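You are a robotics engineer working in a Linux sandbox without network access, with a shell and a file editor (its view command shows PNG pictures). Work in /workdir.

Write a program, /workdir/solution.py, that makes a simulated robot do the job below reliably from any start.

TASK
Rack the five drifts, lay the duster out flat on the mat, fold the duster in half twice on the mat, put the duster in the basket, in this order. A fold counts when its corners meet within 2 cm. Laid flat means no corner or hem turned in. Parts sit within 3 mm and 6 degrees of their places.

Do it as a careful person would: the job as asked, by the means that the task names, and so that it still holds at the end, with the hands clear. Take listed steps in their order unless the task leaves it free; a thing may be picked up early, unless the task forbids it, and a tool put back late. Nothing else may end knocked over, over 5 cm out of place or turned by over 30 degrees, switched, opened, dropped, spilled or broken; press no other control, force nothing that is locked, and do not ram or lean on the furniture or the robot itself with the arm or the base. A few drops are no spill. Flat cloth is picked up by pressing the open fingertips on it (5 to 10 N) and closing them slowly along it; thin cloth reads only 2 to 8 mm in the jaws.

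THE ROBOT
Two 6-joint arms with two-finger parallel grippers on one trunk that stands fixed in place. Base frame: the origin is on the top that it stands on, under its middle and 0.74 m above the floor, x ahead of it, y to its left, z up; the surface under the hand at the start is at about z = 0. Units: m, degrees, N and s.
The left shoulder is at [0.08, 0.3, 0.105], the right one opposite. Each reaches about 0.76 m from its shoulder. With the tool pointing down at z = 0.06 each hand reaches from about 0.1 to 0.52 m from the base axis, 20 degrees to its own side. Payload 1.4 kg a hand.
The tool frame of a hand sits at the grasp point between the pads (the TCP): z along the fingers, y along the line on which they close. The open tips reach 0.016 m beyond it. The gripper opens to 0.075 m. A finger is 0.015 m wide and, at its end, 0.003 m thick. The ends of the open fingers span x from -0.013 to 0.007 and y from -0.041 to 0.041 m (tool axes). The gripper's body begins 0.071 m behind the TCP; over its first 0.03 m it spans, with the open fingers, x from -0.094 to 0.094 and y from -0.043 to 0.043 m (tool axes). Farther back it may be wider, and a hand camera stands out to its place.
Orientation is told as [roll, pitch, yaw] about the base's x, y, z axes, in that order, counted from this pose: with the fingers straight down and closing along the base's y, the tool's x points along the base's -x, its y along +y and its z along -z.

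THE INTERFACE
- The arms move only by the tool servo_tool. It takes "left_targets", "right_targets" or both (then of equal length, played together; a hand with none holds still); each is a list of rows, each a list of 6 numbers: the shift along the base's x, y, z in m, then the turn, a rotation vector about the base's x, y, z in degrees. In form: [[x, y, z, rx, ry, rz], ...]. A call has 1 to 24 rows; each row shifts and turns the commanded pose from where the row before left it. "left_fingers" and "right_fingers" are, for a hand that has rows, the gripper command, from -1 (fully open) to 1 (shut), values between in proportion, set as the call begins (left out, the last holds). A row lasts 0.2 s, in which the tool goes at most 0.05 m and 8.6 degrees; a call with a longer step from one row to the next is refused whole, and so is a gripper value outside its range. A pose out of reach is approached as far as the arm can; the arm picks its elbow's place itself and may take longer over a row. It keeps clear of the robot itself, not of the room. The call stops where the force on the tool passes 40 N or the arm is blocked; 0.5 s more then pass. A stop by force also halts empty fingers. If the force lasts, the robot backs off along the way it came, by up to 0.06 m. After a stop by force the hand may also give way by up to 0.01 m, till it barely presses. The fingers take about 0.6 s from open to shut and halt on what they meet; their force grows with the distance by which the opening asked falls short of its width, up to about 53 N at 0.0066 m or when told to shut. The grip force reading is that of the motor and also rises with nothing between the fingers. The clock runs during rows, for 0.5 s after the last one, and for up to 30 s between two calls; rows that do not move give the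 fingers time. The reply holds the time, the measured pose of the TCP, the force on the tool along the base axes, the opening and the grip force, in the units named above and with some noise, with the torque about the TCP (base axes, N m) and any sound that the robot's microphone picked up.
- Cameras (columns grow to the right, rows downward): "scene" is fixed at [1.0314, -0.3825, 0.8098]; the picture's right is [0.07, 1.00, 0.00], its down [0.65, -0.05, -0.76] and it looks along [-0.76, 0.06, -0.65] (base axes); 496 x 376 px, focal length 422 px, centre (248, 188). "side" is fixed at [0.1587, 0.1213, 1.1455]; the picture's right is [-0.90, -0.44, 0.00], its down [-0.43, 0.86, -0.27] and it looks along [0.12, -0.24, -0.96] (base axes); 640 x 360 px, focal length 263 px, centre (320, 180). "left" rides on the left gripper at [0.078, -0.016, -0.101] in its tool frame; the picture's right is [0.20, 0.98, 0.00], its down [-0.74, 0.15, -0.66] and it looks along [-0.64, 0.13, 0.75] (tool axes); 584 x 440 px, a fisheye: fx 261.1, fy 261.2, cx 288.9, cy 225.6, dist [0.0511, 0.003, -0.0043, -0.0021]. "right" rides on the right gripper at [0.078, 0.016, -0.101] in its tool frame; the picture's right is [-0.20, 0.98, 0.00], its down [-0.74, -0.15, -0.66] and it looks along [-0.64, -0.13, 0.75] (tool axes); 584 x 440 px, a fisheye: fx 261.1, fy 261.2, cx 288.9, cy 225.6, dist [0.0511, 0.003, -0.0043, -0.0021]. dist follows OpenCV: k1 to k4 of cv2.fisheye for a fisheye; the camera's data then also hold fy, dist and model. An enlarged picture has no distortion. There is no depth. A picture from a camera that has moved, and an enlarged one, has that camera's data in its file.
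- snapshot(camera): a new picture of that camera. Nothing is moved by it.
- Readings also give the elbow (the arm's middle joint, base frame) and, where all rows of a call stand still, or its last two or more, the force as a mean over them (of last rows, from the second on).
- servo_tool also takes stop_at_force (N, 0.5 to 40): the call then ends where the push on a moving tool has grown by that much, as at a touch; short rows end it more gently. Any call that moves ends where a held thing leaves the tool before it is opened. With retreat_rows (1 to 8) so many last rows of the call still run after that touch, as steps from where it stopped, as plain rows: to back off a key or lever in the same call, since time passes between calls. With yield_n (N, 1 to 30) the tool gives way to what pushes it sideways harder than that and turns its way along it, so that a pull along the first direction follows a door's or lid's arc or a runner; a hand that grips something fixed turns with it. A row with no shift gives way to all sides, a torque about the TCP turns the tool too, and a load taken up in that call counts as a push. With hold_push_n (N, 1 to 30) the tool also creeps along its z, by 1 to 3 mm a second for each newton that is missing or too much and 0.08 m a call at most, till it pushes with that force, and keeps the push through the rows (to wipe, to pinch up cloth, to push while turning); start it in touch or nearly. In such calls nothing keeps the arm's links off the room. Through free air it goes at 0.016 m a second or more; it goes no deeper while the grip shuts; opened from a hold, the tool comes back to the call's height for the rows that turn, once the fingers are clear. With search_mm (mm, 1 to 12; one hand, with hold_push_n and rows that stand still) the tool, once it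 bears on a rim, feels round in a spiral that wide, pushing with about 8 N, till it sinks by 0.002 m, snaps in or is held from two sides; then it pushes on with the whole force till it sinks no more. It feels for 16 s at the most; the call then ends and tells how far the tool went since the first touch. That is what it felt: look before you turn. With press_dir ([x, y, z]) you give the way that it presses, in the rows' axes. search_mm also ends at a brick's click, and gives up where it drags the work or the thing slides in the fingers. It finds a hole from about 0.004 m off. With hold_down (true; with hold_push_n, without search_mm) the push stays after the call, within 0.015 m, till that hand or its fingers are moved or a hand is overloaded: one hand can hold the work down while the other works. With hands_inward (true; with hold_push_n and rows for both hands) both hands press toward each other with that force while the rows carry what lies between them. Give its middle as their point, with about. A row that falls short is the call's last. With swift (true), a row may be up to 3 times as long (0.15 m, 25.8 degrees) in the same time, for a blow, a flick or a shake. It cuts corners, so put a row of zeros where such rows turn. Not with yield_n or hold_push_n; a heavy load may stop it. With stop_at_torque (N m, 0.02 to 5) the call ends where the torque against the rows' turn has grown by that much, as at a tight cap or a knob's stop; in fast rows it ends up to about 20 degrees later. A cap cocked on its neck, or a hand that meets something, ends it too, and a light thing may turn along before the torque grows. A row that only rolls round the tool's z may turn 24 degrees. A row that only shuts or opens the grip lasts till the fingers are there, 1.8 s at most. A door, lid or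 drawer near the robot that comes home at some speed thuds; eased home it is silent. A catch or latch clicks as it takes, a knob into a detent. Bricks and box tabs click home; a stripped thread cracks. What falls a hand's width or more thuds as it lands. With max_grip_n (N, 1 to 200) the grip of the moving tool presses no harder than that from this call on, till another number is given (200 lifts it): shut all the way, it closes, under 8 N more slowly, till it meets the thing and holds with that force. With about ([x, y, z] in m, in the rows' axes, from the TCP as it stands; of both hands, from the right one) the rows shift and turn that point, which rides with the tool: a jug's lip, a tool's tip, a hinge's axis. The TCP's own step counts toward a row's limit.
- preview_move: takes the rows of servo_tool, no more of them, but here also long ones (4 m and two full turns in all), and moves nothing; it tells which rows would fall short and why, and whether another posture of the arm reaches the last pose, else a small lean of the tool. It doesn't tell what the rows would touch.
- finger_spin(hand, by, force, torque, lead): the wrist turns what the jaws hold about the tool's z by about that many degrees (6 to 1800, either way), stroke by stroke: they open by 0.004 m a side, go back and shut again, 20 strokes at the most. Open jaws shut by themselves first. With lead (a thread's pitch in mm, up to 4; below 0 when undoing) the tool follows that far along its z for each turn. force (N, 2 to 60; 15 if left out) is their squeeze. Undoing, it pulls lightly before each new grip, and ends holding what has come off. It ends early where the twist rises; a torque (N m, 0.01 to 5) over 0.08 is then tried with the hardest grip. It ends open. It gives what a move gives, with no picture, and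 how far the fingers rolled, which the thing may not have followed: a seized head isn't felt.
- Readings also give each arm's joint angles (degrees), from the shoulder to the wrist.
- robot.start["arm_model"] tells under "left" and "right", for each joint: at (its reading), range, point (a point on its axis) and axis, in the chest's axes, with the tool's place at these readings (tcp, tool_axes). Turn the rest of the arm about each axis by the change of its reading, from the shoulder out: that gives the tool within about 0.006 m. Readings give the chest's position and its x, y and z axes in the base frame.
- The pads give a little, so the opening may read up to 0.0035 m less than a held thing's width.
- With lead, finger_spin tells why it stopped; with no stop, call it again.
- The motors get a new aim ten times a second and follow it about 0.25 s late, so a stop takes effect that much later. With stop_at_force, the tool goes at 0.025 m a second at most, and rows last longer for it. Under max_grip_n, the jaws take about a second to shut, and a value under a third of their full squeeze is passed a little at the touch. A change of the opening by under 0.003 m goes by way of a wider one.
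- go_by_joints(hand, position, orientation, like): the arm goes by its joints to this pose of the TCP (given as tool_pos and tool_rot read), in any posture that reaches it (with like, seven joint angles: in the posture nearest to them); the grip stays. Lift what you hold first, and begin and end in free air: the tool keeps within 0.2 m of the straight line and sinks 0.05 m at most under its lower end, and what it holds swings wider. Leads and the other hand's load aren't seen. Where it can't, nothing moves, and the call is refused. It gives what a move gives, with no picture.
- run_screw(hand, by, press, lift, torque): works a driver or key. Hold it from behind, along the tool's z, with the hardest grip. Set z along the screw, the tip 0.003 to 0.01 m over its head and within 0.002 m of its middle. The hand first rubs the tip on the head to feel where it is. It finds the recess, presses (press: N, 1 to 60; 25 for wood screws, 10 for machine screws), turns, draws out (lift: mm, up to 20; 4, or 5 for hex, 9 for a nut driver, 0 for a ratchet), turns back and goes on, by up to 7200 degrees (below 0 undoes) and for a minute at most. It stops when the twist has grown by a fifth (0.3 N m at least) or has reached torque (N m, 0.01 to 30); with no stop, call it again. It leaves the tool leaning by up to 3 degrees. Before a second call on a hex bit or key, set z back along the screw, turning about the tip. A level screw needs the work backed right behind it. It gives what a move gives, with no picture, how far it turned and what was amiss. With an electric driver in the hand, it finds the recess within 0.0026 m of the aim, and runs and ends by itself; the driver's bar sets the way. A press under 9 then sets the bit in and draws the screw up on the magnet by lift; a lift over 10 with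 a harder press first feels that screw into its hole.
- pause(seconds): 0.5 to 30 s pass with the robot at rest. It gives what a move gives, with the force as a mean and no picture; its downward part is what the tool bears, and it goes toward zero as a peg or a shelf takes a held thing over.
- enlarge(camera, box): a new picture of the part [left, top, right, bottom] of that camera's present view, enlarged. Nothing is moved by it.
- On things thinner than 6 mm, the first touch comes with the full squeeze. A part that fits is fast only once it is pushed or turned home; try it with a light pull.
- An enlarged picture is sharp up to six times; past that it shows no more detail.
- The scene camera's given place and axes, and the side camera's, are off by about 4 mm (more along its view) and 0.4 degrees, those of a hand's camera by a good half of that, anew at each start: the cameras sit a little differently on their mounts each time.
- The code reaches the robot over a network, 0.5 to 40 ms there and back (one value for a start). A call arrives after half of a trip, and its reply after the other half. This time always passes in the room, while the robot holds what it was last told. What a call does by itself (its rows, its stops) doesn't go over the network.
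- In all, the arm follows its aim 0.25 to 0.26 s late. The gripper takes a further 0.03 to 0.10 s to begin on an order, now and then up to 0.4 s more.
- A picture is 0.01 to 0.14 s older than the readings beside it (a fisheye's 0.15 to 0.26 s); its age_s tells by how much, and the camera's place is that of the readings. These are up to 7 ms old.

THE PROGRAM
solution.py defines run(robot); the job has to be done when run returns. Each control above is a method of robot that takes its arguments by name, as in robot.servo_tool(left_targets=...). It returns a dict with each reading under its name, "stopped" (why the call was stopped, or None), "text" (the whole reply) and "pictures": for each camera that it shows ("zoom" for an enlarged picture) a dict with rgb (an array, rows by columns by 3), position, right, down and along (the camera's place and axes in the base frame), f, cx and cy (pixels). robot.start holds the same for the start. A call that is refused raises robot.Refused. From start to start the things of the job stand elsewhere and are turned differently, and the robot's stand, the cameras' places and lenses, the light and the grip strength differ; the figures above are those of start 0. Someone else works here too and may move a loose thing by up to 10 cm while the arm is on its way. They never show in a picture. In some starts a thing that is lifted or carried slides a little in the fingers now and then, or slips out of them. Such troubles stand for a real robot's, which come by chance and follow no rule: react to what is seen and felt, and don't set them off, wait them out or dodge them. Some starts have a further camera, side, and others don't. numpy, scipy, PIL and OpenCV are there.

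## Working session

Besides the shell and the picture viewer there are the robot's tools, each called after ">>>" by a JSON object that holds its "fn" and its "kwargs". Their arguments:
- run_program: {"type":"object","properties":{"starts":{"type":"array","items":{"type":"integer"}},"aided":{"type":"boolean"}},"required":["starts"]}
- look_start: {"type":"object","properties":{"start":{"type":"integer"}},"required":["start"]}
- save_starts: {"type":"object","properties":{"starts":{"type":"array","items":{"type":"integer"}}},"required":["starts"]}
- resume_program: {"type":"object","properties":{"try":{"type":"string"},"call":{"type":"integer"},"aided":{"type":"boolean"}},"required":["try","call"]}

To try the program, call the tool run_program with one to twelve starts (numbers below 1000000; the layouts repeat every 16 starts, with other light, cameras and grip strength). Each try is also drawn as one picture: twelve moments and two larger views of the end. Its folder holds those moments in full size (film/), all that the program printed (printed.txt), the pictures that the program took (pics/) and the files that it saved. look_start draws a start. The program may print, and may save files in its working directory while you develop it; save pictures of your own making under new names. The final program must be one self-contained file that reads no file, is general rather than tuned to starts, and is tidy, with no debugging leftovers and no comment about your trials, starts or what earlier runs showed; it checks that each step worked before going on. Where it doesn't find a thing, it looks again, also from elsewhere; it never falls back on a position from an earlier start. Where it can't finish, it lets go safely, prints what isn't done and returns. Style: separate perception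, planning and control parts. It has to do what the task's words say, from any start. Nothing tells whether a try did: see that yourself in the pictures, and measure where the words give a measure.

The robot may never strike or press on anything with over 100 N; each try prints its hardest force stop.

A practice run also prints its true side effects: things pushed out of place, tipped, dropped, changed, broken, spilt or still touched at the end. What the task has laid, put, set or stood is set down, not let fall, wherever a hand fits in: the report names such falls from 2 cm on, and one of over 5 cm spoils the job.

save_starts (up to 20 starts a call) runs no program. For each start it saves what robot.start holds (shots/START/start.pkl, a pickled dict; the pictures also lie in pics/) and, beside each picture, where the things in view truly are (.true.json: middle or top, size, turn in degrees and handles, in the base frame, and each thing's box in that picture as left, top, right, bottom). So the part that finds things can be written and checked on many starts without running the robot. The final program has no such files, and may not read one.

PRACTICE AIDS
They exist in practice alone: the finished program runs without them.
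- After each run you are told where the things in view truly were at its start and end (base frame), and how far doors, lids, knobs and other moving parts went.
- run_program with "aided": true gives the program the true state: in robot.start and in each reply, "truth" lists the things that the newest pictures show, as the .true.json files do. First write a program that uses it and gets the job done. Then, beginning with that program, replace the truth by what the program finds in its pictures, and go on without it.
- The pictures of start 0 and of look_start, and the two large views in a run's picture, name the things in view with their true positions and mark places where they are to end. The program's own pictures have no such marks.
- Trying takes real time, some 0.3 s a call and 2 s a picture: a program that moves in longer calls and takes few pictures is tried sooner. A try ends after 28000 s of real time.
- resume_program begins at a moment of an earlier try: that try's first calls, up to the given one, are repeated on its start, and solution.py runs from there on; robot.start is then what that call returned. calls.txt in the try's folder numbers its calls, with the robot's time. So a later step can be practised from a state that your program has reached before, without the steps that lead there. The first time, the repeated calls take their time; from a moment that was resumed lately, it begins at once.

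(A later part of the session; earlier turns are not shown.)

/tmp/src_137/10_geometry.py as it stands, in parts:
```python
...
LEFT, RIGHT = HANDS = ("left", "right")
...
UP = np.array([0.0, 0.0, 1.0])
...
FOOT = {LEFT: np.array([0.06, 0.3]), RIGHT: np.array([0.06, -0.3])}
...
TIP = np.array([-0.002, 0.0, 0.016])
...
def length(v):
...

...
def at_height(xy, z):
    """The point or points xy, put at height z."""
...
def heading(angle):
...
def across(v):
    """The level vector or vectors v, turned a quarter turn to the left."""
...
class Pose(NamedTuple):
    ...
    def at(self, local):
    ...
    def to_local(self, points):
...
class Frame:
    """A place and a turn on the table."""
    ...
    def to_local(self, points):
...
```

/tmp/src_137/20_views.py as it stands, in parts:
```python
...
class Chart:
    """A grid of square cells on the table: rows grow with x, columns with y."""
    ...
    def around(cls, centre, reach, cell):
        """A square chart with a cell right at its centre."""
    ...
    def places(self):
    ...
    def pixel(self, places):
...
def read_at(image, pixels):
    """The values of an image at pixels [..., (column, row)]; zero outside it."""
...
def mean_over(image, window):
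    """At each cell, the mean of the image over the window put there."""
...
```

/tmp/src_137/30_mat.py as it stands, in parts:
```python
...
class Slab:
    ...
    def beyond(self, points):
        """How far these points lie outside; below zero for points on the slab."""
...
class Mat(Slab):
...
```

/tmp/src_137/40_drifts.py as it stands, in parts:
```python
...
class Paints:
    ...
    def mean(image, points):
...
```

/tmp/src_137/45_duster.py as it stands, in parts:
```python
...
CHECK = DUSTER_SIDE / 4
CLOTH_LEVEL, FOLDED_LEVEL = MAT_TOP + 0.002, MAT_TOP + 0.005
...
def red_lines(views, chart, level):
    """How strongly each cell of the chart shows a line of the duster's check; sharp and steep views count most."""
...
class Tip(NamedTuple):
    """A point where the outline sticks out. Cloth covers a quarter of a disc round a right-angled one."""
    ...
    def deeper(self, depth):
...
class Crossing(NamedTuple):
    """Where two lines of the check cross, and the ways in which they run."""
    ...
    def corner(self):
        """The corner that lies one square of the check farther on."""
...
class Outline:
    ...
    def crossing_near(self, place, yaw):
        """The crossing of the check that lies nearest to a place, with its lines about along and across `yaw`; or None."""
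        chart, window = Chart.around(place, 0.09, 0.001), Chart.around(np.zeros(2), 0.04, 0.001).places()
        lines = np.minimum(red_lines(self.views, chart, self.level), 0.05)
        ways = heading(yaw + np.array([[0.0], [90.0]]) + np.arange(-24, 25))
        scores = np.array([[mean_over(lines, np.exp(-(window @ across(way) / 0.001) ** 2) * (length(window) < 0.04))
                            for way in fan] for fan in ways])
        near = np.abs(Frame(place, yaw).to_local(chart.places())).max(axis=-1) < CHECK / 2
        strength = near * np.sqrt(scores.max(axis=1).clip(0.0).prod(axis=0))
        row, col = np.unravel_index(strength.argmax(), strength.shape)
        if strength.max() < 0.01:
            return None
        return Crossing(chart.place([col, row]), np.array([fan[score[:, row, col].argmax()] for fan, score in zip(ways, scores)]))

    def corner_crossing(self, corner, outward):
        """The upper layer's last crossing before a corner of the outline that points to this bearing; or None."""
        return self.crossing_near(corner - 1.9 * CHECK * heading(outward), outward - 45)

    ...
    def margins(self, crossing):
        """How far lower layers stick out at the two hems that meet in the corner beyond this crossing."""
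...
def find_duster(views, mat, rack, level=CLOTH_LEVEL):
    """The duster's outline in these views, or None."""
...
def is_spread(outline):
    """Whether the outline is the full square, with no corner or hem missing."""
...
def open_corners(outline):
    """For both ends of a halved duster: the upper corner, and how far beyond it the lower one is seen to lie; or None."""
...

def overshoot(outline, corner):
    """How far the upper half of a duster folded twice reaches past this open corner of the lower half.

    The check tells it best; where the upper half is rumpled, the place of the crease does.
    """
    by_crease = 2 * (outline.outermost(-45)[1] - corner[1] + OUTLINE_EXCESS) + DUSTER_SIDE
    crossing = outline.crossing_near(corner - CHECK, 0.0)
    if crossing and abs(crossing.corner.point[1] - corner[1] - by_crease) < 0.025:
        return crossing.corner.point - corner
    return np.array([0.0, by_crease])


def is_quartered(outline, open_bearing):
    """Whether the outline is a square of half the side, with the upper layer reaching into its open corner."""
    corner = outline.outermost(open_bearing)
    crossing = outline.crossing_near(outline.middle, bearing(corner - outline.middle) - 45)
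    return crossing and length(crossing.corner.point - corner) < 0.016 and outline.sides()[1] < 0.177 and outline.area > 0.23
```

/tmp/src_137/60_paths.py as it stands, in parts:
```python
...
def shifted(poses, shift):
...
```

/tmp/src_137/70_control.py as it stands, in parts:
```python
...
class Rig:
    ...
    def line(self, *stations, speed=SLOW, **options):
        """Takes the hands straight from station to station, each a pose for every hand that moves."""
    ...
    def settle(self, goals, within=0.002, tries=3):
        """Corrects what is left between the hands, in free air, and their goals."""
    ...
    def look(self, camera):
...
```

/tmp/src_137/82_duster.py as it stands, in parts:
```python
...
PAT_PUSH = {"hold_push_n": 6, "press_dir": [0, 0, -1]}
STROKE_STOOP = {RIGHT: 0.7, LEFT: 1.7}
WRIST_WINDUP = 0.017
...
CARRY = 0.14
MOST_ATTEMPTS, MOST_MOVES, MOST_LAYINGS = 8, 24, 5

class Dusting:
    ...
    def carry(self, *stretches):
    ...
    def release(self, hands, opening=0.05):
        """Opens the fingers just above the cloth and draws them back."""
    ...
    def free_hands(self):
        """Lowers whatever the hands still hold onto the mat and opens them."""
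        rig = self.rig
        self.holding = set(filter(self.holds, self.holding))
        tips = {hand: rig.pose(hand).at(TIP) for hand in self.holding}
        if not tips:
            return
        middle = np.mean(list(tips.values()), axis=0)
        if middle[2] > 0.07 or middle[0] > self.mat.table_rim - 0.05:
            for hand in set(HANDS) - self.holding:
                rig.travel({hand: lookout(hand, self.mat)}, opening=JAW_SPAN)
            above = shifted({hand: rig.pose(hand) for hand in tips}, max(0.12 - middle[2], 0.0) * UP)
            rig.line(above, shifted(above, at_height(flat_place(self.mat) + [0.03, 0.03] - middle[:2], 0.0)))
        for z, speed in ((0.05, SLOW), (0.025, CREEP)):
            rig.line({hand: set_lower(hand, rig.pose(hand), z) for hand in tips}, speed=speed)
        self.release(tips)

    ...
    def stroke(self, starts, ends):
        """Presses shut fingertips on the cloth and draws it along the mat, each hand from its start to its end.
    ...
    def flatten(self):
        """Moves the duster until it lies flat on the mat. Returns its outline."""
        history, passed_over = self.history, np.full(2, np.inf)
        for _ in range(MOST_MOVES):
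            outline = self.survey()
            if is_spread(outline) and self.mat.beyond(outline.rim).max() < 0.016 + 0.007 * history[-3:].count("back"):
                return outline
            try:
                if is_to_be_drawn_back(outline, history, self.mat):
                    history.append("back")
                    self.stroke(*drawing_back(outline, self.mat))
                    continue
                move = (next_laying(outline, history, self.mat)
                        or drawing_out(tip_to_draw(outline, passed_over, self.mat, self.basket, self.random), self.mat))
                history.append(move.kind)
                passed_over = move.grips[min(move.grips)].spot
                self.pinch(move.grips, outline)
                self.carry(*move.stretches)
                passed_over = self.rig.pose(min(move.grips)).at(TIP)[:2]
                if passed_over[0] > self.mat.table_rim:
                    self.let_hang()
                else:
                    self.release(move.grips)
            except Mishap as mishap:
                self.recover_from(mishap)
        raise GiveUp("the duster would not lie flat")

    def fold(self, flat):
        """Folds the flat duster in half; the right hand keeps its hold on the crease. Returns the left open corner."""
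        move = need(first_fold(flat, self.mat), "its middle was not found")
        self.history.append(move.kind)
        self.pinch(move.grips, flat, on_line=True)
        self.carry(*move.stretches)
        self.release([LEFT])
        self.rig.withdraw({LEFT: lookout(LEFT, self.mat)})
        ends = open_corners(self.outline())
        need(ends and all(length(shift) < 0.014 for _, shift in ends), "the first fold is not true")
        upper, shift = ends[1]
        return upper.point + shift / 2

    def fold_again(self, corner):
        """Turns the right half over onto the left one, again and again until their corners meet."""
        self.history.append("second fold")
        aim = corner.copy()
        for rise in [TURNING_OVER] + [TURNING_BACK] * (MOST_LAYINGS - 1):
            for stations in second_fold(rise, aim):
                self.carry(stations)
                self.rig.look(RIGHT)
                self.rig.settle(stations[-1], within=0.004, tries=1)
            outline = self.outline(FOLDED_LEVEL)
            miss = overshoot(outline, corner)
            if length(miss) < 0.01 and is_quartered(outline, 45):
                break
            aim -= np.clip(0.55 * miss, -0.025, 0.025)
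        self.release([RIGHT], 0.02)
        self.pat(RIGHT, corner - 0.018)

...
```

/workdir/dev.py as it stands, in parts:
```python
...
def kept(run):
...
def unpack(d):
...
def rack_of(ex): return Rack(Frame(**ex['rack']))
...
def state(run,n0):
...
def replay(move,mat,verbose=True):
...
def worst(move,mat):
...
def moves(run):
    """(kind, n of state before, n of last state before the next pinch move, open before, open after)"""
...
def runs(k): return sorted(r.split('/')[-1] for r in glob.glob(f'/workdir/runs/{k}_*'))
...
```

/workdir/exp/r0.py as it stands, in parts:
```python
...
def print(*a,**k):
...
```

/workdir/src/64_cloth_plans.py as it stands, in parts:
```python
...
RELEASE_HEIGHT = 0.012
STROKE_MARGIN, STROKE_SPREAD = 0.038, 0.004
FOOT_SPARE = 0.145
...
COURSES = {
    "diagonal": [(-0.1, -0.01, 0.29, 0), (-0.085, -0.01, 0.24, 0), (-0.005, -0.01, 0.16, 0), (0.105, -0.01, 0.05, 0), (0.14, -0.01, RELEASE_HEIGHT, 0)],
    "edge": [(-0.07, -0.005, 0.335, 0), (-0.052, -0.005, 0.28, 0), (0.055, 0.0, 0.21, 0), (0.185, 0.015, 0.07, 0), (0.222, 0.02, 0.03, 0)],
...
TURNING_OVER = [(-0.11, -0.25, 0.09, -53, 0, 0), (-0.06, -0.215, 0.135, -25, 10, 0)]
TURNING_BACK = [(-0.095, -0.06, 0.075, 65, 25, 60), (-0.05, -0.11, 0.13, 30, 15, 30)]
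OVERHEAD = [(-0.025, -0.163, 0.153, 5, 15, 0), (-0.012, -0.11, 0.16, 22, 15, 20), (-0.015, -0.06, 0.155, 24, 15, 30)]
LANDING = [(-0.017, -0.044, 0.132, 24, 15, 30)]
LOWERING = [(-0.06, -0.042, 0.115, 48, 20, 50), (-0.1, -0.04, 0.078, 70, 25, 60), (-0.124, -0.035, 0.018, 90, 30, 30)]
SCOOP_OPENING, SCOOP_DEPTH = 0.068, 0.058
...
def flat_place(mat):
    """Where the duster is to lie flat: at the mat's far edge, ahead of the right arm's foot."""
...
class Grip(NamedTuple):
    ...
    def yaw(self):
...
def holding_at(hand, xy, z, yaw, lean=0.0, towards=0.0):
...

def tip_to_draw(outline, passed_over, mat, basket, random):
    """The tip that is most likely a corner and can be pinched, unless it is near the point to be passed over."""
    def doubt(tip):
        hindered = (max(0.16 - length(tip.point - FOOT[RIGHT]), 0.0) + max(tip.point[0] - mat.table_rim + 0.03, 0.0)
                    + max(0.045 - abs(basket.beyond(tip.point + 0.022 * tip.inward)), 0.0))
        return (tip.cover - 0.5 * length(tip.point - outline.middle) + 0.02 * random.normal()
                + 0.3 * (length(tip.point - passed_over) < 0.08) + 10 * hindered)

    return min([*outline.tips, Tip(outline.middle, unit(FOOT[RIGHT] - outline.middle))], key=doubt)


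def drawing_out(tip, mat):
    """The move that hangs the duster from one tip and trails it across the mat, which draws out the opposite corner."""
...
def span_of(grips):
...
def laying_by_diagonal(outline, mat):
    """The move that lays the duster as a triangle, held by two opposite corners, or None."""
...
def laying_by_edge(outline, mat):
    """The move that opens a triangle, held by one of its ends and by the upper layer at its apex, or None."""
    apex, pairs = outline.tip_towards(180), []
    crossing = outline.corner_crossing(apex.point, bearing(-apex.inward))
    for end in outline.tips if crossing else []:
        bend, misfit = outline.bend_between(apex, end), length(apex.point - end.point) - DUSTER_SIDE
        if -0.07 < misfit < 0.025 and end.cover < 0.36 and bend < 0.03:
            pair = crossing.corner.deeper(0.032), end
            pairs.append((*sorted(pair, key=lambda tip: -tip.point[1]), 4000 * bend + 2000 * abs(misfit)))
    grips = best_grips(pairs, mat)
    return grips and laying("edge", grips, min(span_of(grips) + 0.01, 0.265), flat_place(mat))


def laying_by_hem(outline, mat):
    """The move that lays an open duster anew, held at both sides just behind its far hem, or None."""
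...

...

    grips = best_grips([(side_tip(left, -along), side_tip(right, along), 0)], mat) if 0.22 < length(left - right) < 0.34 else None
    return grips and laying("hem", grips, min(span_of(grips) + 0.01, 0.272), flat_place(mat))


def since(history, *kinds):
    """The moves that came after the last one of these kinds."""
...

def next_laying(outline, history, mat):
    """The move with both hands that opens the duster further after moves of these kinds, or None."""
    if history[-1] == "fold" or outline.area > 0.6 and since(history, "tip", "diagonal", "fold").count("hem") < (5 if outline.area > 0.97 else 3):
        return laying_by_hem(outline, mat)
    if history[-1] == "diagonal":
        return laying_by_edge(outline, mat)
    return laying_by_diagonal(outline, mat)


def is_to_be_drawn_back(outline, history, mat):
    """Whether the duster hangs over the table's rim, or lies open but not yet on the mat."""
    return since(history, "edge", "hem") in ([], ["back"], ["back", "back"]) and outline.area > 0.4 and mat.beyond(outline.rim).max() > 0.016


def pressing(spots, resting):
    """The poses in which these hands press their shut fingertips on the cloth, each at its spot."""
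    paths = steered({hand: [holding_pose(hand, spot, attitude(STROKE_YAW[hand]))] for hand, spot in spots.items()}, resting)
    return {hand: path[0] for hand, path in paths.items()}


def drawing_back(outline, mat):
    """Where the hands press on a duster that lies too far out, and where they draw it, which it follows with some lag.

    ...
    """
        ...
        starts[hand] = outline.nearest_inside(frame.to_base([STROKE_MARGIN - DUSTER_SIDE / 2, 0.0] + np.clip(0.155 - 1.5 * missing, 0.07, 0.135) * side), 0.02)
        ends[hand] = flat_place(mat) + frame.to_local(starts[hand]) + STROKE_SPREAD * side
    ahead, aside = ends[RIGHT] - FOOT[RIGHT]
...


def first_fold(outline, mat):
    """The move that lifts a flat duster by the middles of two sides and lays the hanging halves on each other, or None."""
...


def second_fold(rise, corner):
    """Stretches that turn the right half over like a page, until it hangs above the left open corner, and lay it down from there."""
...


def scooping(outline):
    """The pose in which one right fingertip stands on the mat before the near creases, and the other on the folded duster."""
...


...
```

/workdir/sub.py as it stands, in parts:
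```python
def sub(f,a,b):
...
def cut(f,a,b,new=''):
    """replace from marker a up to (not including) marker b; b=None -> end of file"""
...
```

```bash
cd /workdir
python3 - <<'EOF'
from sub import *
f='src/64_cloth_plans.py'
sub(f,'''    "diagonal": [(-0.1, -0.01, 0.29, 0), (-0.085, -0.01, 0.24, 0), (-0.005, -0.01, 0.16, 0), (0.105, -0.01, 0.05, 0), (0.14, -0.01, RELEASE_HEIGHT, 0)],''',
'''    "diagonal": [(-0.115, -0.01, 0.28, 0), (-0.1, -0.01, 0.22, 0), (-0.02, -0.01, 0.15, 0), (0.095, -0.01, 0.05, 0), (0.13, -0.01, RELEASE_HEIGHT, 0)],''')
sub(f,'STROKE_MARGIN, STROKE_SPREAD = 0.038, 0.004','STROKE_MARGIN, STROKE_SPREAD, STROKE_LAG = 0.038, 0.004, {RIGHT: 0.017, LEFT: 0.028}')
sub(f,'''            pair = crossing.corner.deeper(0.032), end
''','''            held_hem, side_hem = sorted(-crossing.ways, key=lambda way: way @ (apex.point - end.point))
            pair = Tip(crossing.corner.point + 0.045 * side_hem, held_hem).deeper(0.005), end
''')
sub(f,'min(span_of(grips) + 0.01, 0.272)','min(span_of(grips) + 0.035, 0.272)')
cut(f,'def next_laying','def pressing','''def next_laying(outline, history, mat):
    """The move with both hands that opens the duster further after moves of these kinds, or None.

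    Laying it anew by its hem is worth while as long as it gets more open each time.
    """
    least_area = [0.6, 0.85, 0.93, 0.97, 0.97, np.inf][since(history, "tip", "diagonal", "fold").count("hem")]
    if history[-1] == "fold" or outline.area > least_area and np.mean(outline.rim[:, 0] > mat.table_rim - 0.005) < 0.15:
        return laying_by_hem(outline, mat)
    if history[-1] == "diagonal":
        return laying_by_edge(outline, mat)
    return laying_by_diagonal(outline, mat)


def next_stroke(outline, history, mat):
    """The stroke for a duster that has been laid open beyond the mat's edge, unless it would be too short to move it; or None."""
    if since(history, "edge", "hem") not in ([], ["back"], ["back", "back"]) or outline.area < 0.4 or mat.beyond(outline.rim).max() < 0.016:
        return None
    starts, ends = drawing_back(outline, mat)
    return (starts, ends) if any(length(ends[hand] - starts[hand]) > STROKE_LAG[hand] + 0.02 for hand in HANDS) else None


''')
cut(f,'        ends[hand] = flat_place(mat)','def first_fold','''        ends[hand] = flat_place(mat) + frame.to_local(starts[hand]) + STROKE_SPREAD * side - [STROKE_LAG[hand], 0.0]
    ahead, aside = ends[RIGHT] - FOOT[RIGHT]
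    short = max(np.sqrt(max(FOOT_SPARE ** 2 - aside ** 2, 0.0)) - ahead, 0.0)
    return starts, {hand: end + [short, 0.0] for hand, end in ends.items()}


''')
cut(f,'def second_fold','def scooping','''def second_fold(rise, corner, correction):
    """Stretches that turn the right half over like a page, until it hangs above the left open corner, and lay it down from there.

    The correction sets how far the half is drawn back, and how far to the side its corners land.
    """
    return [[{RIGHT: holding_at(RIGHT, corner + [x, y] + correction * [1.0, min(z / 0.13, 1.0)], z, *turn)} for x, y, z, *turn in way]
            for way in (rise + OVERHEAD, LANDING, LOWERING)]


''')
sub(f,'(-0.124, -0.035, 0.018, 90, 30, 30)]','(-0.124, -0.031, 0.018, 90, 30, 30)]')
sub(f,'LANDING = [(-0.017, -0.044,','LANDING = [(-0.017, -0.046,')
sub(f,'''def tip_to_draw(outline, passed_over, mat, basket, random):
    """The tip that is most likely a corner and can be pinched, unless it is near the point to be passed over."""
''','''def tip_to_unfold(outline, history, mat):
    """The upper layer's corner, if the duster has just been folded twice and lies on the mat or in the basket; or None."""
    crossing = history[-1] == "second fold" and outline.crossing_near(outline.middle, outline.yaw() - 90 * (mat.beyond(outline.middle) > 0))
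    return crossing.corner.deeper(0.025) if crossing else None


def tip_to_draw(outline, passed_over, mat, basket, random):
    """The tip that is most likely a corner and can be pinched, unless it is near the point to be passed over."""
''')
f='src/82_duster.py'
sub(f,'STROKE_STOOP = {RIGHT: 0.7, LEFT: 1.7}','STROKE_STOOP = {RIGHT: 1.0, LEFT: 2.4}')
cut(f,'            if is_spread(outline) and self.mat.beyond','                history.append(move.kind)','''            stroke = next_stroke(outline, history, self.mat)
            if not stroke and is_spread(outline) and self.mat.beyond(outline.rim).max() < 0.03:
                return outline
            try:
                if stroke:
                    history.append("back")
                    self.stroke(*stroke)
                    continue
                tip = tip_to_unfold(outline, history, self.mat) or tip_to_draw(outline, passed_over, self.mat, self.basket, self.random)
                move = next_laying(outline, history, self.mat) or drawing_out(tip, self.mat)
''')
sub(f,'max(0.12 - middle[2], 0.0) * UP)\n            rig.line(above, shifted(above, at_height(flat_place(self.mat) + [0.03, 0.03] - middle[:2], 0.0)))',
      'max(0.12 - middle[2], 0.0) * UP)\n            rig.line(above, shifted(above, at_height(flat_place(self.mat) + [-0.01, 0.05] - middle[:2], 0.15 * (middle[2] < 0.12))))')
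sub(f,'length(shift) < 0.014 for','length(shift) < 0.01 for')
cut(f,'        aim = corner.copy()','        self.release([RIGHT], 0.02)','''        correction = np.zeros(2)
        for rise in [TURNING_OVER] + [TURNING_BACK] * (MOST_LAYINGS - 1):
            for stations in second_fold(rise, corner, correction):
                self.carry(stations)
                self.rig.look(RIGHT)
                self.rig.settle(stations[-1], within=0.004, tries=1)
            outline = self.outline(FOLDED_LEVEL)
            miss = overshoot(outline, corner)
            if length(miss) < 0.008 and is_quartered(outline, 45):
                break
            correction -= np.clip(0.6 * miss, -0.012, 0.012)
''')
sub(f,'MOST_ATTEMPTS, MOST_MOVES, MOST_LAYINGS = 8, 24, 5','MOST_ATTEMPTS, MOST_MOVES, MOST_LAYINGS = 10, 60, 7')
f='src/45_duster.py'
cut(f,'        """The crossing of the check that lies nearest','    def corner_crossing','''        """The crossing of the check that lies nearest to a place, with its lines running on about along and across `yaw`; or None."""
        chart, window = Chart.around(place, 0.12, 0.001), Chart.around(np.zeros(2), 0.04, 0.001).places()
        lines = np.minimum(red_lines(self.views, chart, self.level), 0.05)
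        ways = heading(yaw + np.array([[0.0], [90.0]]) + np.arange(-24, 25))
        scores = np.array([[mean_over(lines, np.exp(-(window @ across(way) / 0.001) ** 2) * (length(window) < 0.04))
                            for way in fan[::2]] for fan in ways])
        near = np.abs(Frame(place, yaw).to_local(chart.places())).max(axis=-1) < CHECK / 2
        strength = near * np.sqrt(scores.max(axis=1).clip(0.0).prod(axis=0))
        if strength.max() < 0.01:
            return None
        point = chart.places()[np.unravel_index(strength.argmax(), strength.shape)]
        rays = sum(read_at(lines, chart.pixel(point + step * ways)) for step in np.arange(0.01, 0.068, 0.002))
        return Crossing(point, ways[[0, 1], ndimage.gaussian_filter1d(rays, 1.5).argmax(axis=1)])

''')
sub(f,'corner - 1.9 * CHECK * heading(outward)','corner - 1.7 * CHECK * heading(outward)')
cut(f,'def overshoot','def is_quartered','''def overshoot(outline, corner):
    """How far the upper half of a duster folded twice reaches past this open corner of the lower half.

    The check tells it for the top layer, which lies a little to one side of the hidden one; failing that, the outline's middle does.
    """
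    crossing = outline.crossing_near(corner - CHECK, 0.0)
    return crossing.corner.point - corner - [0.004, -0.003] if crossing else 2 * (outline.middle + CHECK - corner)


''')
EOF
grep -n "def read_at" -A8 src/*.py; python3 - <<'EOF'
from dev import *
for run in runs('138')+['114_start122','132_start122','133_start122','135_start122','136_start122']:
    for tag,n,vs,tr,ex in kept(run):
        if tag in('fold','fold_again'):
            mat=Mat(Frame(**ex['mat'])); views=[unpack(v) for v in vs]; c=np.array(tr['duster']['own_corners']); bias=mat.frame.centre-tr['mat']['top'][:2]
            o=find_duster(views,mat,rack_of(ex),CLOTH_LEVEL if tag=='fold' else FOLDED_LEVEL)
            if tag=='fold':
                r=open_corners(o); print(run,n,[(1000*s).round(1) for _,s in r]); corner=r[1][0].point+r[1][1]/2
            else:
                t=time.time(); cr=o.crossing_near(o.middle,0.0); top_=c[c[:,2].argmax()]
                print('  ',n,cr and (1000*(cr.corner.point-bias-c[c[:,2].argsort(),:2])).round().astype(int).tolist(),cr and (1000*o.margins(cr)).round(),bool(is_quartered(o,45)),round(1000*max(length(a-b) for a in c for b in c)),round(time.time()-t,2))
for run in runs('138'):
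    for kind,b,a in moves(run):
        if kind=='edge':
            o,mat,views,tr=state(run,b[0]); m=laying_by_edge(o,mat); c=np.array(tr['duster']['own_corners']); c=c[c[:,0].argsort()[:2]]
            print(run[9:],b[0],m and ({h:((1000*x.spot).round().tolist(),round(x.yaw),round(x.cost)) for h,x in m.grips.items()},worst(m,mat).min(axis=0).round(3).tolist()),(1000*c).astype(int).tolist())
EOF
```

```text
src/20_views.py:60:def read_at(image, pixels):
src/20_views.py-61-    """The values of an image at pixels [..., (column, row)]; zero outside it."""
src/20_views.py-62-    shape = pixels.shape[:-1]
src/20_views.py-63-    grid = np.ascontiguousarray(pixels, np.float32).reshape(shape[0] if shape else 1, -1, 2)
src/20_views.py-64-    return cv2.remap(image.astype(np.float32), grid, None, cv2.INTER_LINEAR).reshape(shape + image.shape[2:])
src/20_views.py-65-
src/20_views.py-66-
src/20_views.py-67-def mean_over(image, window):
src/20_views.py-68-    """At each cell, the mean of the image over the window put there."""
138_start136 404 [array([ 4.3, 11.3]), array([ 3.2, 11.4])]
   416 [[31, -42], [13, -24], [18, -37], [4, 2]] [ 0. 31.] False 52 0.47
   427 [[17, -34], [23, -14], [21, 16], [2, 1]] [ 0. 24.] False 50 0.51
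   438 [[18, -30], [16, -19], [14, 10], [2, 1]] [ 1. 20.] False 40 0.48
   448 [[21, -29], [23, -34], [19, 0], [4, -1]] [ 0. 24.] False 39 0.57
   458 [[11, 43], [10, 71], [15, 49], [-6, 82]] [0. 0.] False 44 0.42
   473 [[10, 43], [9, 72], [14, 49], [-7, 82]] [0. 0.] False 44 0.52
138_start137 465 [array([3. , 2.1]), array([1.6, 2. ])]
   474 [[10, -16], [13, -12], [14, -19], [2, -2]] [ 0. 18.] False 21 0.41
   484 [[11, -23], [15, -19], [2, -1], [17, -19]] [ 0. 21.] False 27 0.41
   494 [[3, -8], [7, -4], [12, -13], [2, 0]] [ 0. 14.] True 16 0.45
   504 [[-1, -20], [4, -15], [14, -2], [1, 1]] [ 0. 20.] False 24 0.57
   515 [[5, -20], [9, -16], [13, -7], [3, 0]] [ 0. 19.] False 23 0.59
   530 [[6, -18], [10, -14], [14, -6], [4, 1]] [ 0. 17.] False 22 0.55
138_start138 322 [array([ 3.3, -2.3]), array([ 4.1, -2.3])]
   334 [[3, -14], [1, -9], [4, -7], [0, -2]] [ 0. 11.] True 14 0.51
   345 [[8, -2], [6, 3], [12, -7], [0, 0]] [0. 3.] True 14 0.44
   361 [[8, -3], [6, 2], [12, -7], [1, 0]] [0. 4.] True 13 0.46
138_start140 346 [array([-0.1, -3.5]), array([-0.1, -3.5])]
   358 [[4, -7], [9, 9], [19, -14], [8, 6]] [0. 8.] True 25 0.49
   370 [[1, 3], [13, -12], [2, -1], [1, -7]] [0. 6.] True 19 0.45
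   381 [[15, 0], [17, -4], [18, -5], [26, -2]] [0. 8.] False 11 0.48
   392 [[6, -2], [8, -6], [15, -4], [26, 4]] [ 0. 13.] True 21 0.47
   402 [[18, -3], [3, 5], [6, 1], [24, 10]] [0. 8.] True 22 0.49
   417 [[-6, 2], [-3, -2], [2, -5], [15, 6]] [0. 7.] True 21 0.53
114_start122 34 [array([ 0. , -4.3]), array([ 1.5, -4.3])]
   44 [[1, -5], [5, -7], [6, -8], [0, -2]] [2. 8.] True 9 0.48
   59 [[0, -5], [4, -7], [5, -8], [-1, -2]] [2. 7.] True 9 0.52
   8 [[0, -5], [4, -7], [5, -8], [-1, -2]] [2. 7.] True 9 0.5
   8 [[0, -6], [4, -8], [5, -9], [-1, -3]] [2. 7.] True 9 0.53
   8 [[0, -5], [4, -7], [5, -8], [-1, -2]] [2. 7.] True 9 0.51
   8 [[0, -5], [4, -7], [5, -8], [-1, -2]] [2. 7.] True 9 0.45
130 275 ({'left': ([270.0, -264.0], -50, 38), 'right': ([408.0, -459.0], -64, 25)}, [0.065, 7.0, 0.038]) [[217, -274, 7], [225, -269, 8]]
130 456 ({'left': ([255.0, -274.0], -46, 38), 'right': ([417.0, -476.0], -56, 23)}, [0.066, 7.0, 0.043]) [[222, -285, 15], [228, -284, 4]]
131 237 ({'left': ([423.0, -91.0], -98, 28), 'right': ([287.0, -295.0], 49, 38)}, [0.074, 6.789, 0.038]) [[232, -288, 9], [306, -287, 4]]
132 234 ({'left': ([417.0, -100.0], -105, 41), 'right': ([284.0, -321.0], -129, 36)}, [0.057, 7.092, 0.038]) [[229, -317, 13], [230, -308, 4]]
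133 257 ({'left': ([414.0, -117.0], -102, 47), 'right': ([274.0, -312.0], 46, 39)}, [0.066, 7.0, 0.038]) [[217, -308, 8], [233, -324, 13]]
134 416 ({'left': ([445.0, -91.0], -95, 31), 'right': ([304.0, -310.0], 49, 38)}, [0.062, 6.671, 0.048]) [[277, -298, 4], [305, -288, 11]]
135 192 ({'left': ([287.0, -275.0], -42, 140), 'right': ([433.0, -467.0], -69, 27)}, [0.074, 5.9, 0.039]) [[226, -258, 4], [228, -292, 6]]
135 267 ({'left': ([416.0, -109.0], -100, 42), 'right': ([251.0, -305.0], 46, 40)}, [0.049, 7.001, 0.046]) [[214, -278, 4], [219, -298, 4]]
136 212 ({'left': ([277.0, -274.0], -48, 37), 'right': ([420.0, -476.0], -66, 25)}, [0.068, 7.0, 0.044]) [[227, -278, 7], [227, -280, 5]]
137 198 ({'left': ([284.0, -252.0], -52, 33), 'right': ([421.0, -465.0], -66, 25)}, [0.069, 7.0, 0.05]) [[235, -246, 11], [259, -229, 4]]
137 278 ({'left': ([271.0, -258.0], -47, 34), 'right': ([426.0, -454.0], -62, 25)}, [0.068, 7.0, 0.046]) [[213, -278, 14], [225, -254, 8]]
138 216 ({'left': ([305.0, -256.0], -50, 37), 'right': ([437.0, -456.0], -70, 27)}, [0.073, 7.0, 0.038]) [[239, -243, 4], [245, -263, 9]]
139 197 ({'left': ([271.0, -266.0], -51, 38), 'right': ([423.0, -462.0], -78, 30)}, [0.069, 7.0, 0.042]) [[214, -264, 4], [229, -288, 4]]
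140 213 ({'left': ([280.0, -233.0], -54, 31), 'right': ([426.0, -452.0], -56, 21)}, [0.073, 7.0, 0.052]) [[219, -245, 4], [223, -233, 6]]
140 531 ({'left': ([433.0, -93.0], -101, 39), 'right': ([274.0, -297.0], 48, 39)}, [0.066, 7.0, 0.048]) [[242, -271, 4], [255, -258, 4]]
141 270 ({'left': ([429.0, -109.0], -103, 48), 'right': ([282.0, -315.0], 48, 39)}, [0.076, 6.736, 0.041]) [[214, -270, 6], [222, -301, 5]]
141 346 ({'left': ([420.0, -128.0], -106, 52), 'right': ([282.0, -330.0], -132, 36)}, [0.054, 7.0, 0.038]) [[205, -295, 4], [223, -318, 6]]
```

```bash
cd /workdir; python3 - <<'EOF'
from dev import *
for s,n in ((130,275),(133,257)):
    o,mat,views,tr=state(f'138_start{s}',n); m=laying_by_edge(o,mat); replay(m,mat)
EOF
sed -n 1,136p src/60_paths.py | grep -n "SPARE" | head
```

```text
l [ 0.27 -0.26  0.07] [ 72  47  56  38 101  16] b0.078 r [ 0.4  -0.46  0.06] [-29  27  81  69  90  37] b0.139 gap 0.058
l [ 0.26 -0.25  0.09] [71 44 55 41 97 15] b0.084 r [ 0.39 -0.46  0.09] [-30  21  83  70  89  38] b0.136 gap 0.052
l [ 0.26 -0.25  0.12] [70 41 54 44 93 14] b0.088 r [ 0.38 -0.45  0.12] [-31  16  83  72  89  39] b0.133 gap 0.048
l [ 0.25 -0.24  0.15] [69 39 51 48 89 12] b0.092 r [ 0.37 -0.45  0.15] [-31  11  82  74  89  40] b0.130 gap 0.044
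l [ 0.25 -0.23  0.18] [70 34 54 47 90  9] b0.089 r [ 0.35 -0.45  0.18] [-33   2  86  74  88  42] b0.130 gap 0.043
l [ 0.24 -0.22  0.22] [71 29 55 48 90  6] b0.086 r [ 0.33 -0.44  0.22] [-36  -6  88  75  87  43] b0.129 gap 0.044
l [ 0.23 -0.21  0.25] [71 25 55 49 90  3] b0.084 r [ 0.3  -0.44  0.25] [-39 -14  88  76  85  44] b0.129 gap 0.041
l [ 0.22 -0.2   0.28] [72 22 54 50 90  0] b0.080 r [ 0.28 -0.43  0.28] [-42 -19  86  78  83  45] b0.129 gap 0.041
l [ 0.22 -0.19  0.3 ] [73 21 52 53 90 -2] b0.077 r [ 0.26 -0.43  0.3 ] [-44 -25  87  78  84  40] b0.116 gap 0.038
l [ 0.21 -0.18  0.31] [73 20 50 56 90 -5] b0.072 r [ 0.24 -0.42  0.31] [-46 -31  88  78  83  34] b0.103 gap 0.043
l [ 0.2  -0.17  0.32] [74 19 48 59 91 -8] b0.068 r [ 0.22 -0.42  0.32] [-51 -35  88  79  80  27] b0.088 gap 0.053
l [ 0.2  -0.16  0.34] [ 75  19  44  63  91 -11] b0.065 r [ 0.2  -0.41  0.34] [-64 -39  87  81  70  16] b0.069 gap 0.068

l [ 0.2  -0.16  0.32] [ 74  18  49  61  91 -12] b0.067 r [ 0.2  -0.41  0.32] [-62 -38  90  81  73  26] b0.080 gap 0.052
l [ 0.21 -0.16  0.3 ] [ 74  18  52  60  91 -12] b0.070 r [ 0.21 -0.41  0.3 ] [-61 -38  95  80  74  36] b0.095 gap 0.042
l [ 0.21 -0.16  0.28] [ 73  19  55  58  91 -13] b0.075 r [ 0.21 -0.41  0.28] [-61 -38  99  80  73  45] b0.105 gap 0.039
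l [ 0.25 -0.16  0.26] [ 69  21  57  56  91 -17] b0.091 r [ 0.25 -0.41  0.26] [-44 -30  99  78  84  57] b0.140 gap 0.038
l [ 0.28 -0.16  0.23] [ 66  24  56  56  91 -20] b0.108 r [ 0.28 -0.41  0.23] [-36 -20  96  78  87  64] b0.158 gap 0.040
l [ 0.32 -0.16  0.21] [ 63  28  55  55  92 -23] b0.119 r [ 0.32 -0.4   0.21] [-32  -9  92  80  87  68] b0.165 gap 0.049
l [ 0.36 -0.15  0.16] [ 58  32  59  49  91 -27] b0.137 r [ 0.36 -0.4   0.16] [-26   2  91  75  89  74] b0.180 gap 0.050
l [ 0.41 -0.15  0.12] [ 55  39  58  45  91 -31] b0.152 r [ 0.41 -0.39  0.12] [-22  15  86  73  90  78] b0.195 gap 0.049
l [ 0.45 -0.14  0.07] [ 51  47  54  43  92 -35] b0.163 r [ 0.45 -0.39  0.07] [-19  30  75  75  90  81] b0.197 gap 0.049
l [ 0.46 -0.14  0.06] [ 50  49  53  42  92 -36] b0.167 r [ 0.46 -0.39  0.06] [-18  33  74  73  90  82] b0.199 gap 0.049
l [ 0.48 -0.14  0.04] [ 49  52  52  41  92 -37] b0.172 r [ 0.48 -0.39  0.04] [-17  36  72  72  90  82] b0.201 gap 0.048
l [ 0.49 -0.14  0.03] [ 48  54  50  40  92 -38] b0.178 r [ 0.49 -0.38  0.03] [-17  39  70  71  90  83] b0.203 gap 0.047

l [ 0.4  -0.12  0.07] [ 46  46  52  58  68 -49] b0.181 r [ 0.27 -0.32  0.06] [  4  -9 123  63  91 -44] b0.073 gap 0.056
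l [ 0.39 -0.12  0.09] [ 50  42  53  58  76 -45] b0.169 r [ 0.27 -0.32  0.09] [  3 -14 121  68  92 -47] b0.085 gap 0.047
l [ 0.38 -0.12  0.12] [ 53  39  52  60  83 -42] b0.157 r [ 0.26 -0.33  0.12] [  3 -18 117  73  92 -49] b0.095 gap 0.039
l [ 0.37 -0.12  0.15] [ 56  38  49  62  90 -39] b0.145 r [ 0.26 -0.33  0.15] [  0 -22 113  77  91 -54] b0.106 gap 0.038
l [ 0.35 -0.13  0.18] [ 58  33  50  63  90 -33] b0.137 r [ 0.25 -0.35  0.18] [  3 -29 111  78  97 -51] b0.108 gap 0.039
l [ 0.33 -0.13  0.22] [ 60  29  51  62  90 -28] b0.130 r [ 0.24 -0.36  0.22] [  5 -35 109  79 103 -51] b0.112 gap 0.048
l [ 0.31 -0.13  0.25] [ 62  25  51  61  90 -22] b0.123 r [ 0.24 -0.37  0.25] [  8 -40 106  79 109 -51] b0.118 gap 0.058
l [ 0.29 -0.14  0.28] [ 64  22  50  61  91 -17] b0.112 r [ 0.23 -0.38  0.28] [ 13 -44 104  79 117 -50] b0.120 gap 0.069
l [ 0.27 -0.14  0.3 ] [ 66  21  48  62  91 -11] b0.105 r [ 0.22 -0.38  0.3 ] [ 10 -42 100  80 119 -42] b0.105 gap 0.070
l [ 0.24 -0.15  0.31] [68 21 46 63 90 -5] b0.097 r [ 0.21 -0.39  0.31] [  6 -41  96  81 119 -35] b0.093 gap 0.077
l [ 0.22 -0.15  0.32] [70 20 44 63 89  1] b0.087 r [ 0.21 -0.4   0.32] [  0 -40  92  81 118 -30] b0.085 gap 0.085
l [ 0.2  -0.16  0.34] [72 19 43 63 89  7] b0.066 r [ 0.2  -0.41  0.34] [ -7 -39  89  81 115 -25] b0.080 gap 0.095

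l [ 0.21 -0.16  0.32] [72 19 48 61 89  6] b0.071 r [ 0.21 -0.41  0.32] [ -2 -40  94  81 115 -45] b0.114 gap 0.079
l [ 0.21 -0.16  0.3 ] [71 19 51 60 89  5] b0.078 r [ 0.21 -0.41  0.3 ] [ -1 -42 101  81 113 -67] b0.147 gap 0.076
l [ 0.22 -0.16  0.28] [70 19 54 59 90  5] b0.084 r [ 0.22 -0.41  0.28] [ -1 -44 106  81 112 -91] b0.133 gap 0.079
l [ 0.25 -0.16  0.26] [67 22 55 58 89  1] b0.102 r [ 0.25 -0.41  0.26] [ -7 -35 105  79 104 -93] b0.142 gap 0.080
l [ 0.29 -0.16  0.23] [63 26 54 57 90 -2] b0.117 r [ 0.29 -0.41  0.23] [ -9 -24 101  78  98 -93] b0.154 gap 0.080
l [ 0.33 -0.15  0.21] [60 30 51 56 90 -6] b0.129 r [ 0.33 -0.41  0.21] [-11 -12  96  79  93 -94] b0.166 gap 0.076
l [ 0.37 -0.15  0.16] [ 56  34  55  51  90 -10] b0.144 r [ 0.37 -0.4   0.16] [ -9   0  94  74  93 -91] b0.182 gap 0.071
l [ 0.41 -0.15  0.12] [ 53  41  54  48  90 -13] b0.159 r [ 0.41 -0.4   0.12] [ -8  14  88  72  91 -90] b0.199 gap 0.067
l [ 0.46 -0.14  0.07] [ 49  50  48  46  91 -17] b0.171 r [ 0.46 -0.39  0.07] [ -7  30  75  75  90 -89] b0.197 gap 0.064
l [ 0.47 -0.14  0.06] [ 49  52  47  45  91 -18] b0.176 r [ 0.47 -0.39  0.06] [ -6  33  74  73  90 -89] b0.199 gap 0.063
l [ 0.48 -0.14  0.04] [ 48  55  45  44  91 -19] b0.181 r [ 0.48 -0.39  0.04] [ -6  36  71  72  90 -88] b0.201 gap 0.062
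l [ 0.49 -0.13  0.03] [ 47  58  43  43  91 -20] b0.186 r [ 0.49 -0.39  0.03] [ -6  40  69  71  90 -88] b0.202 gap 0.062

7:JOINT_SPARE = 7.0
8:BODY_SPARE, ARM_SPARE, AXIS_SPARE = 0.032, 0.038, 0.07
14:    return (np.maximum(JOINT_SPARE - joint_room(hand, poses), 0.0)
15:            + 400 * np.maximum(BODY_SPARE - gap_to_body(hand, poses), 0.0)
16:            + 200 * np.maximum(AXIS_SPARE - length(poses.at(WRIST_IN_TOOL)[..., :2] - FOOT[hand]), 0.0))
21:    return 400 * np.maximum(ARM_SPARE - gap_between_arms(poses), 0.0)
35:def within_reach(hand, pose, spare=JOINT_SPARE - 1):
44:    options = tool_pose(hand, np.clip(angles, JOINT_LOW + JOINT_SPARE, JOINT_HIGH - JOINT_SPARE))
95:        poses = tool_pose(hand, np.clip(courses, JOINT_LOW + JOINT_SPARE, JOINT_HIGH - JOINT_SPARE))
96:        room = np.min([gap_to_body(hand, poses) - BODY_SPARE, poses.at(TIP)[..., 2] - floor,
```

```bash
cd /workdir; ./mk r0 g0 k0 w0 m1; python3 - <<'EOF'
from dev import *
o,mat,views,tr=state('138_start136',482) if 0 else (None,)*4
for run in ('138_start136','138_start140'):
    K=[(n) for tag,n,vs,tr,ex in kept(run) if tag=='state']
    for n in K:
        if n in range(476,490) and run[-3:]=='136' or n in range(420,432) and run[-3:]=='140':
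            o,mat,views,tr=state(run,n); t=tip_to_unfold(o,['second fold'],mat); print(n,t,tr['duster']['own_corners'],next_laying(o,['second fold'],mat),next_stroke(o,['hem','second fold'],mat)); print(drawing_out(t,mat).grips[RIGHT].yaw)
    o,mat,views,tr=state(run,K[5]); print(next_stroke(o,['edge'],mat))
print(second_fold(TURNING_BACK,np.array([0.4,-0.12]),np.array([0.01,0.01]))[2][2][RIGHT].at(TIP))
EOF
```

```text
480 Tip(point=array([ 0.3889, -0.0973]), inward=array([-0.6422, -0.7666]), cover=0.25, rim_index=0) [[0.397, -0.12, 0.011], [0.402, -0.143, 0.008], [0.401, -0.114, 0.004], [0.418, -0.153, 0.015]] None None
50.04521861516204
({'left': array([ 0.2984, -0.1919]), 'right': array([ 0.3554, -0.3464])}, {'left': array([ 0.1826, -0.1794]), 'right': array([ 0.1953, -0.3521])})
424 Tip(point=array([ 0.3882, -0.1428]), inward=array([-0.5625, -0.8268]), cover=0.25, rim_index=0) [[0.394, -0.111, 0.008], [0.402, -0.118, 0.007], [0.399, -0.114, 0.007], [0.381, -0.122, 0.008]] None None
-94.22977711595944
({'left': array([ 0.2926, -0.1146]), 'right': array([ 0.2896, -0.3696])}, {'left': array([ 0.1436, -0.1471]), 'right': array([ 0.1544, -0.4101])})
[ 0.286  -0.1496  0.018 ]
```

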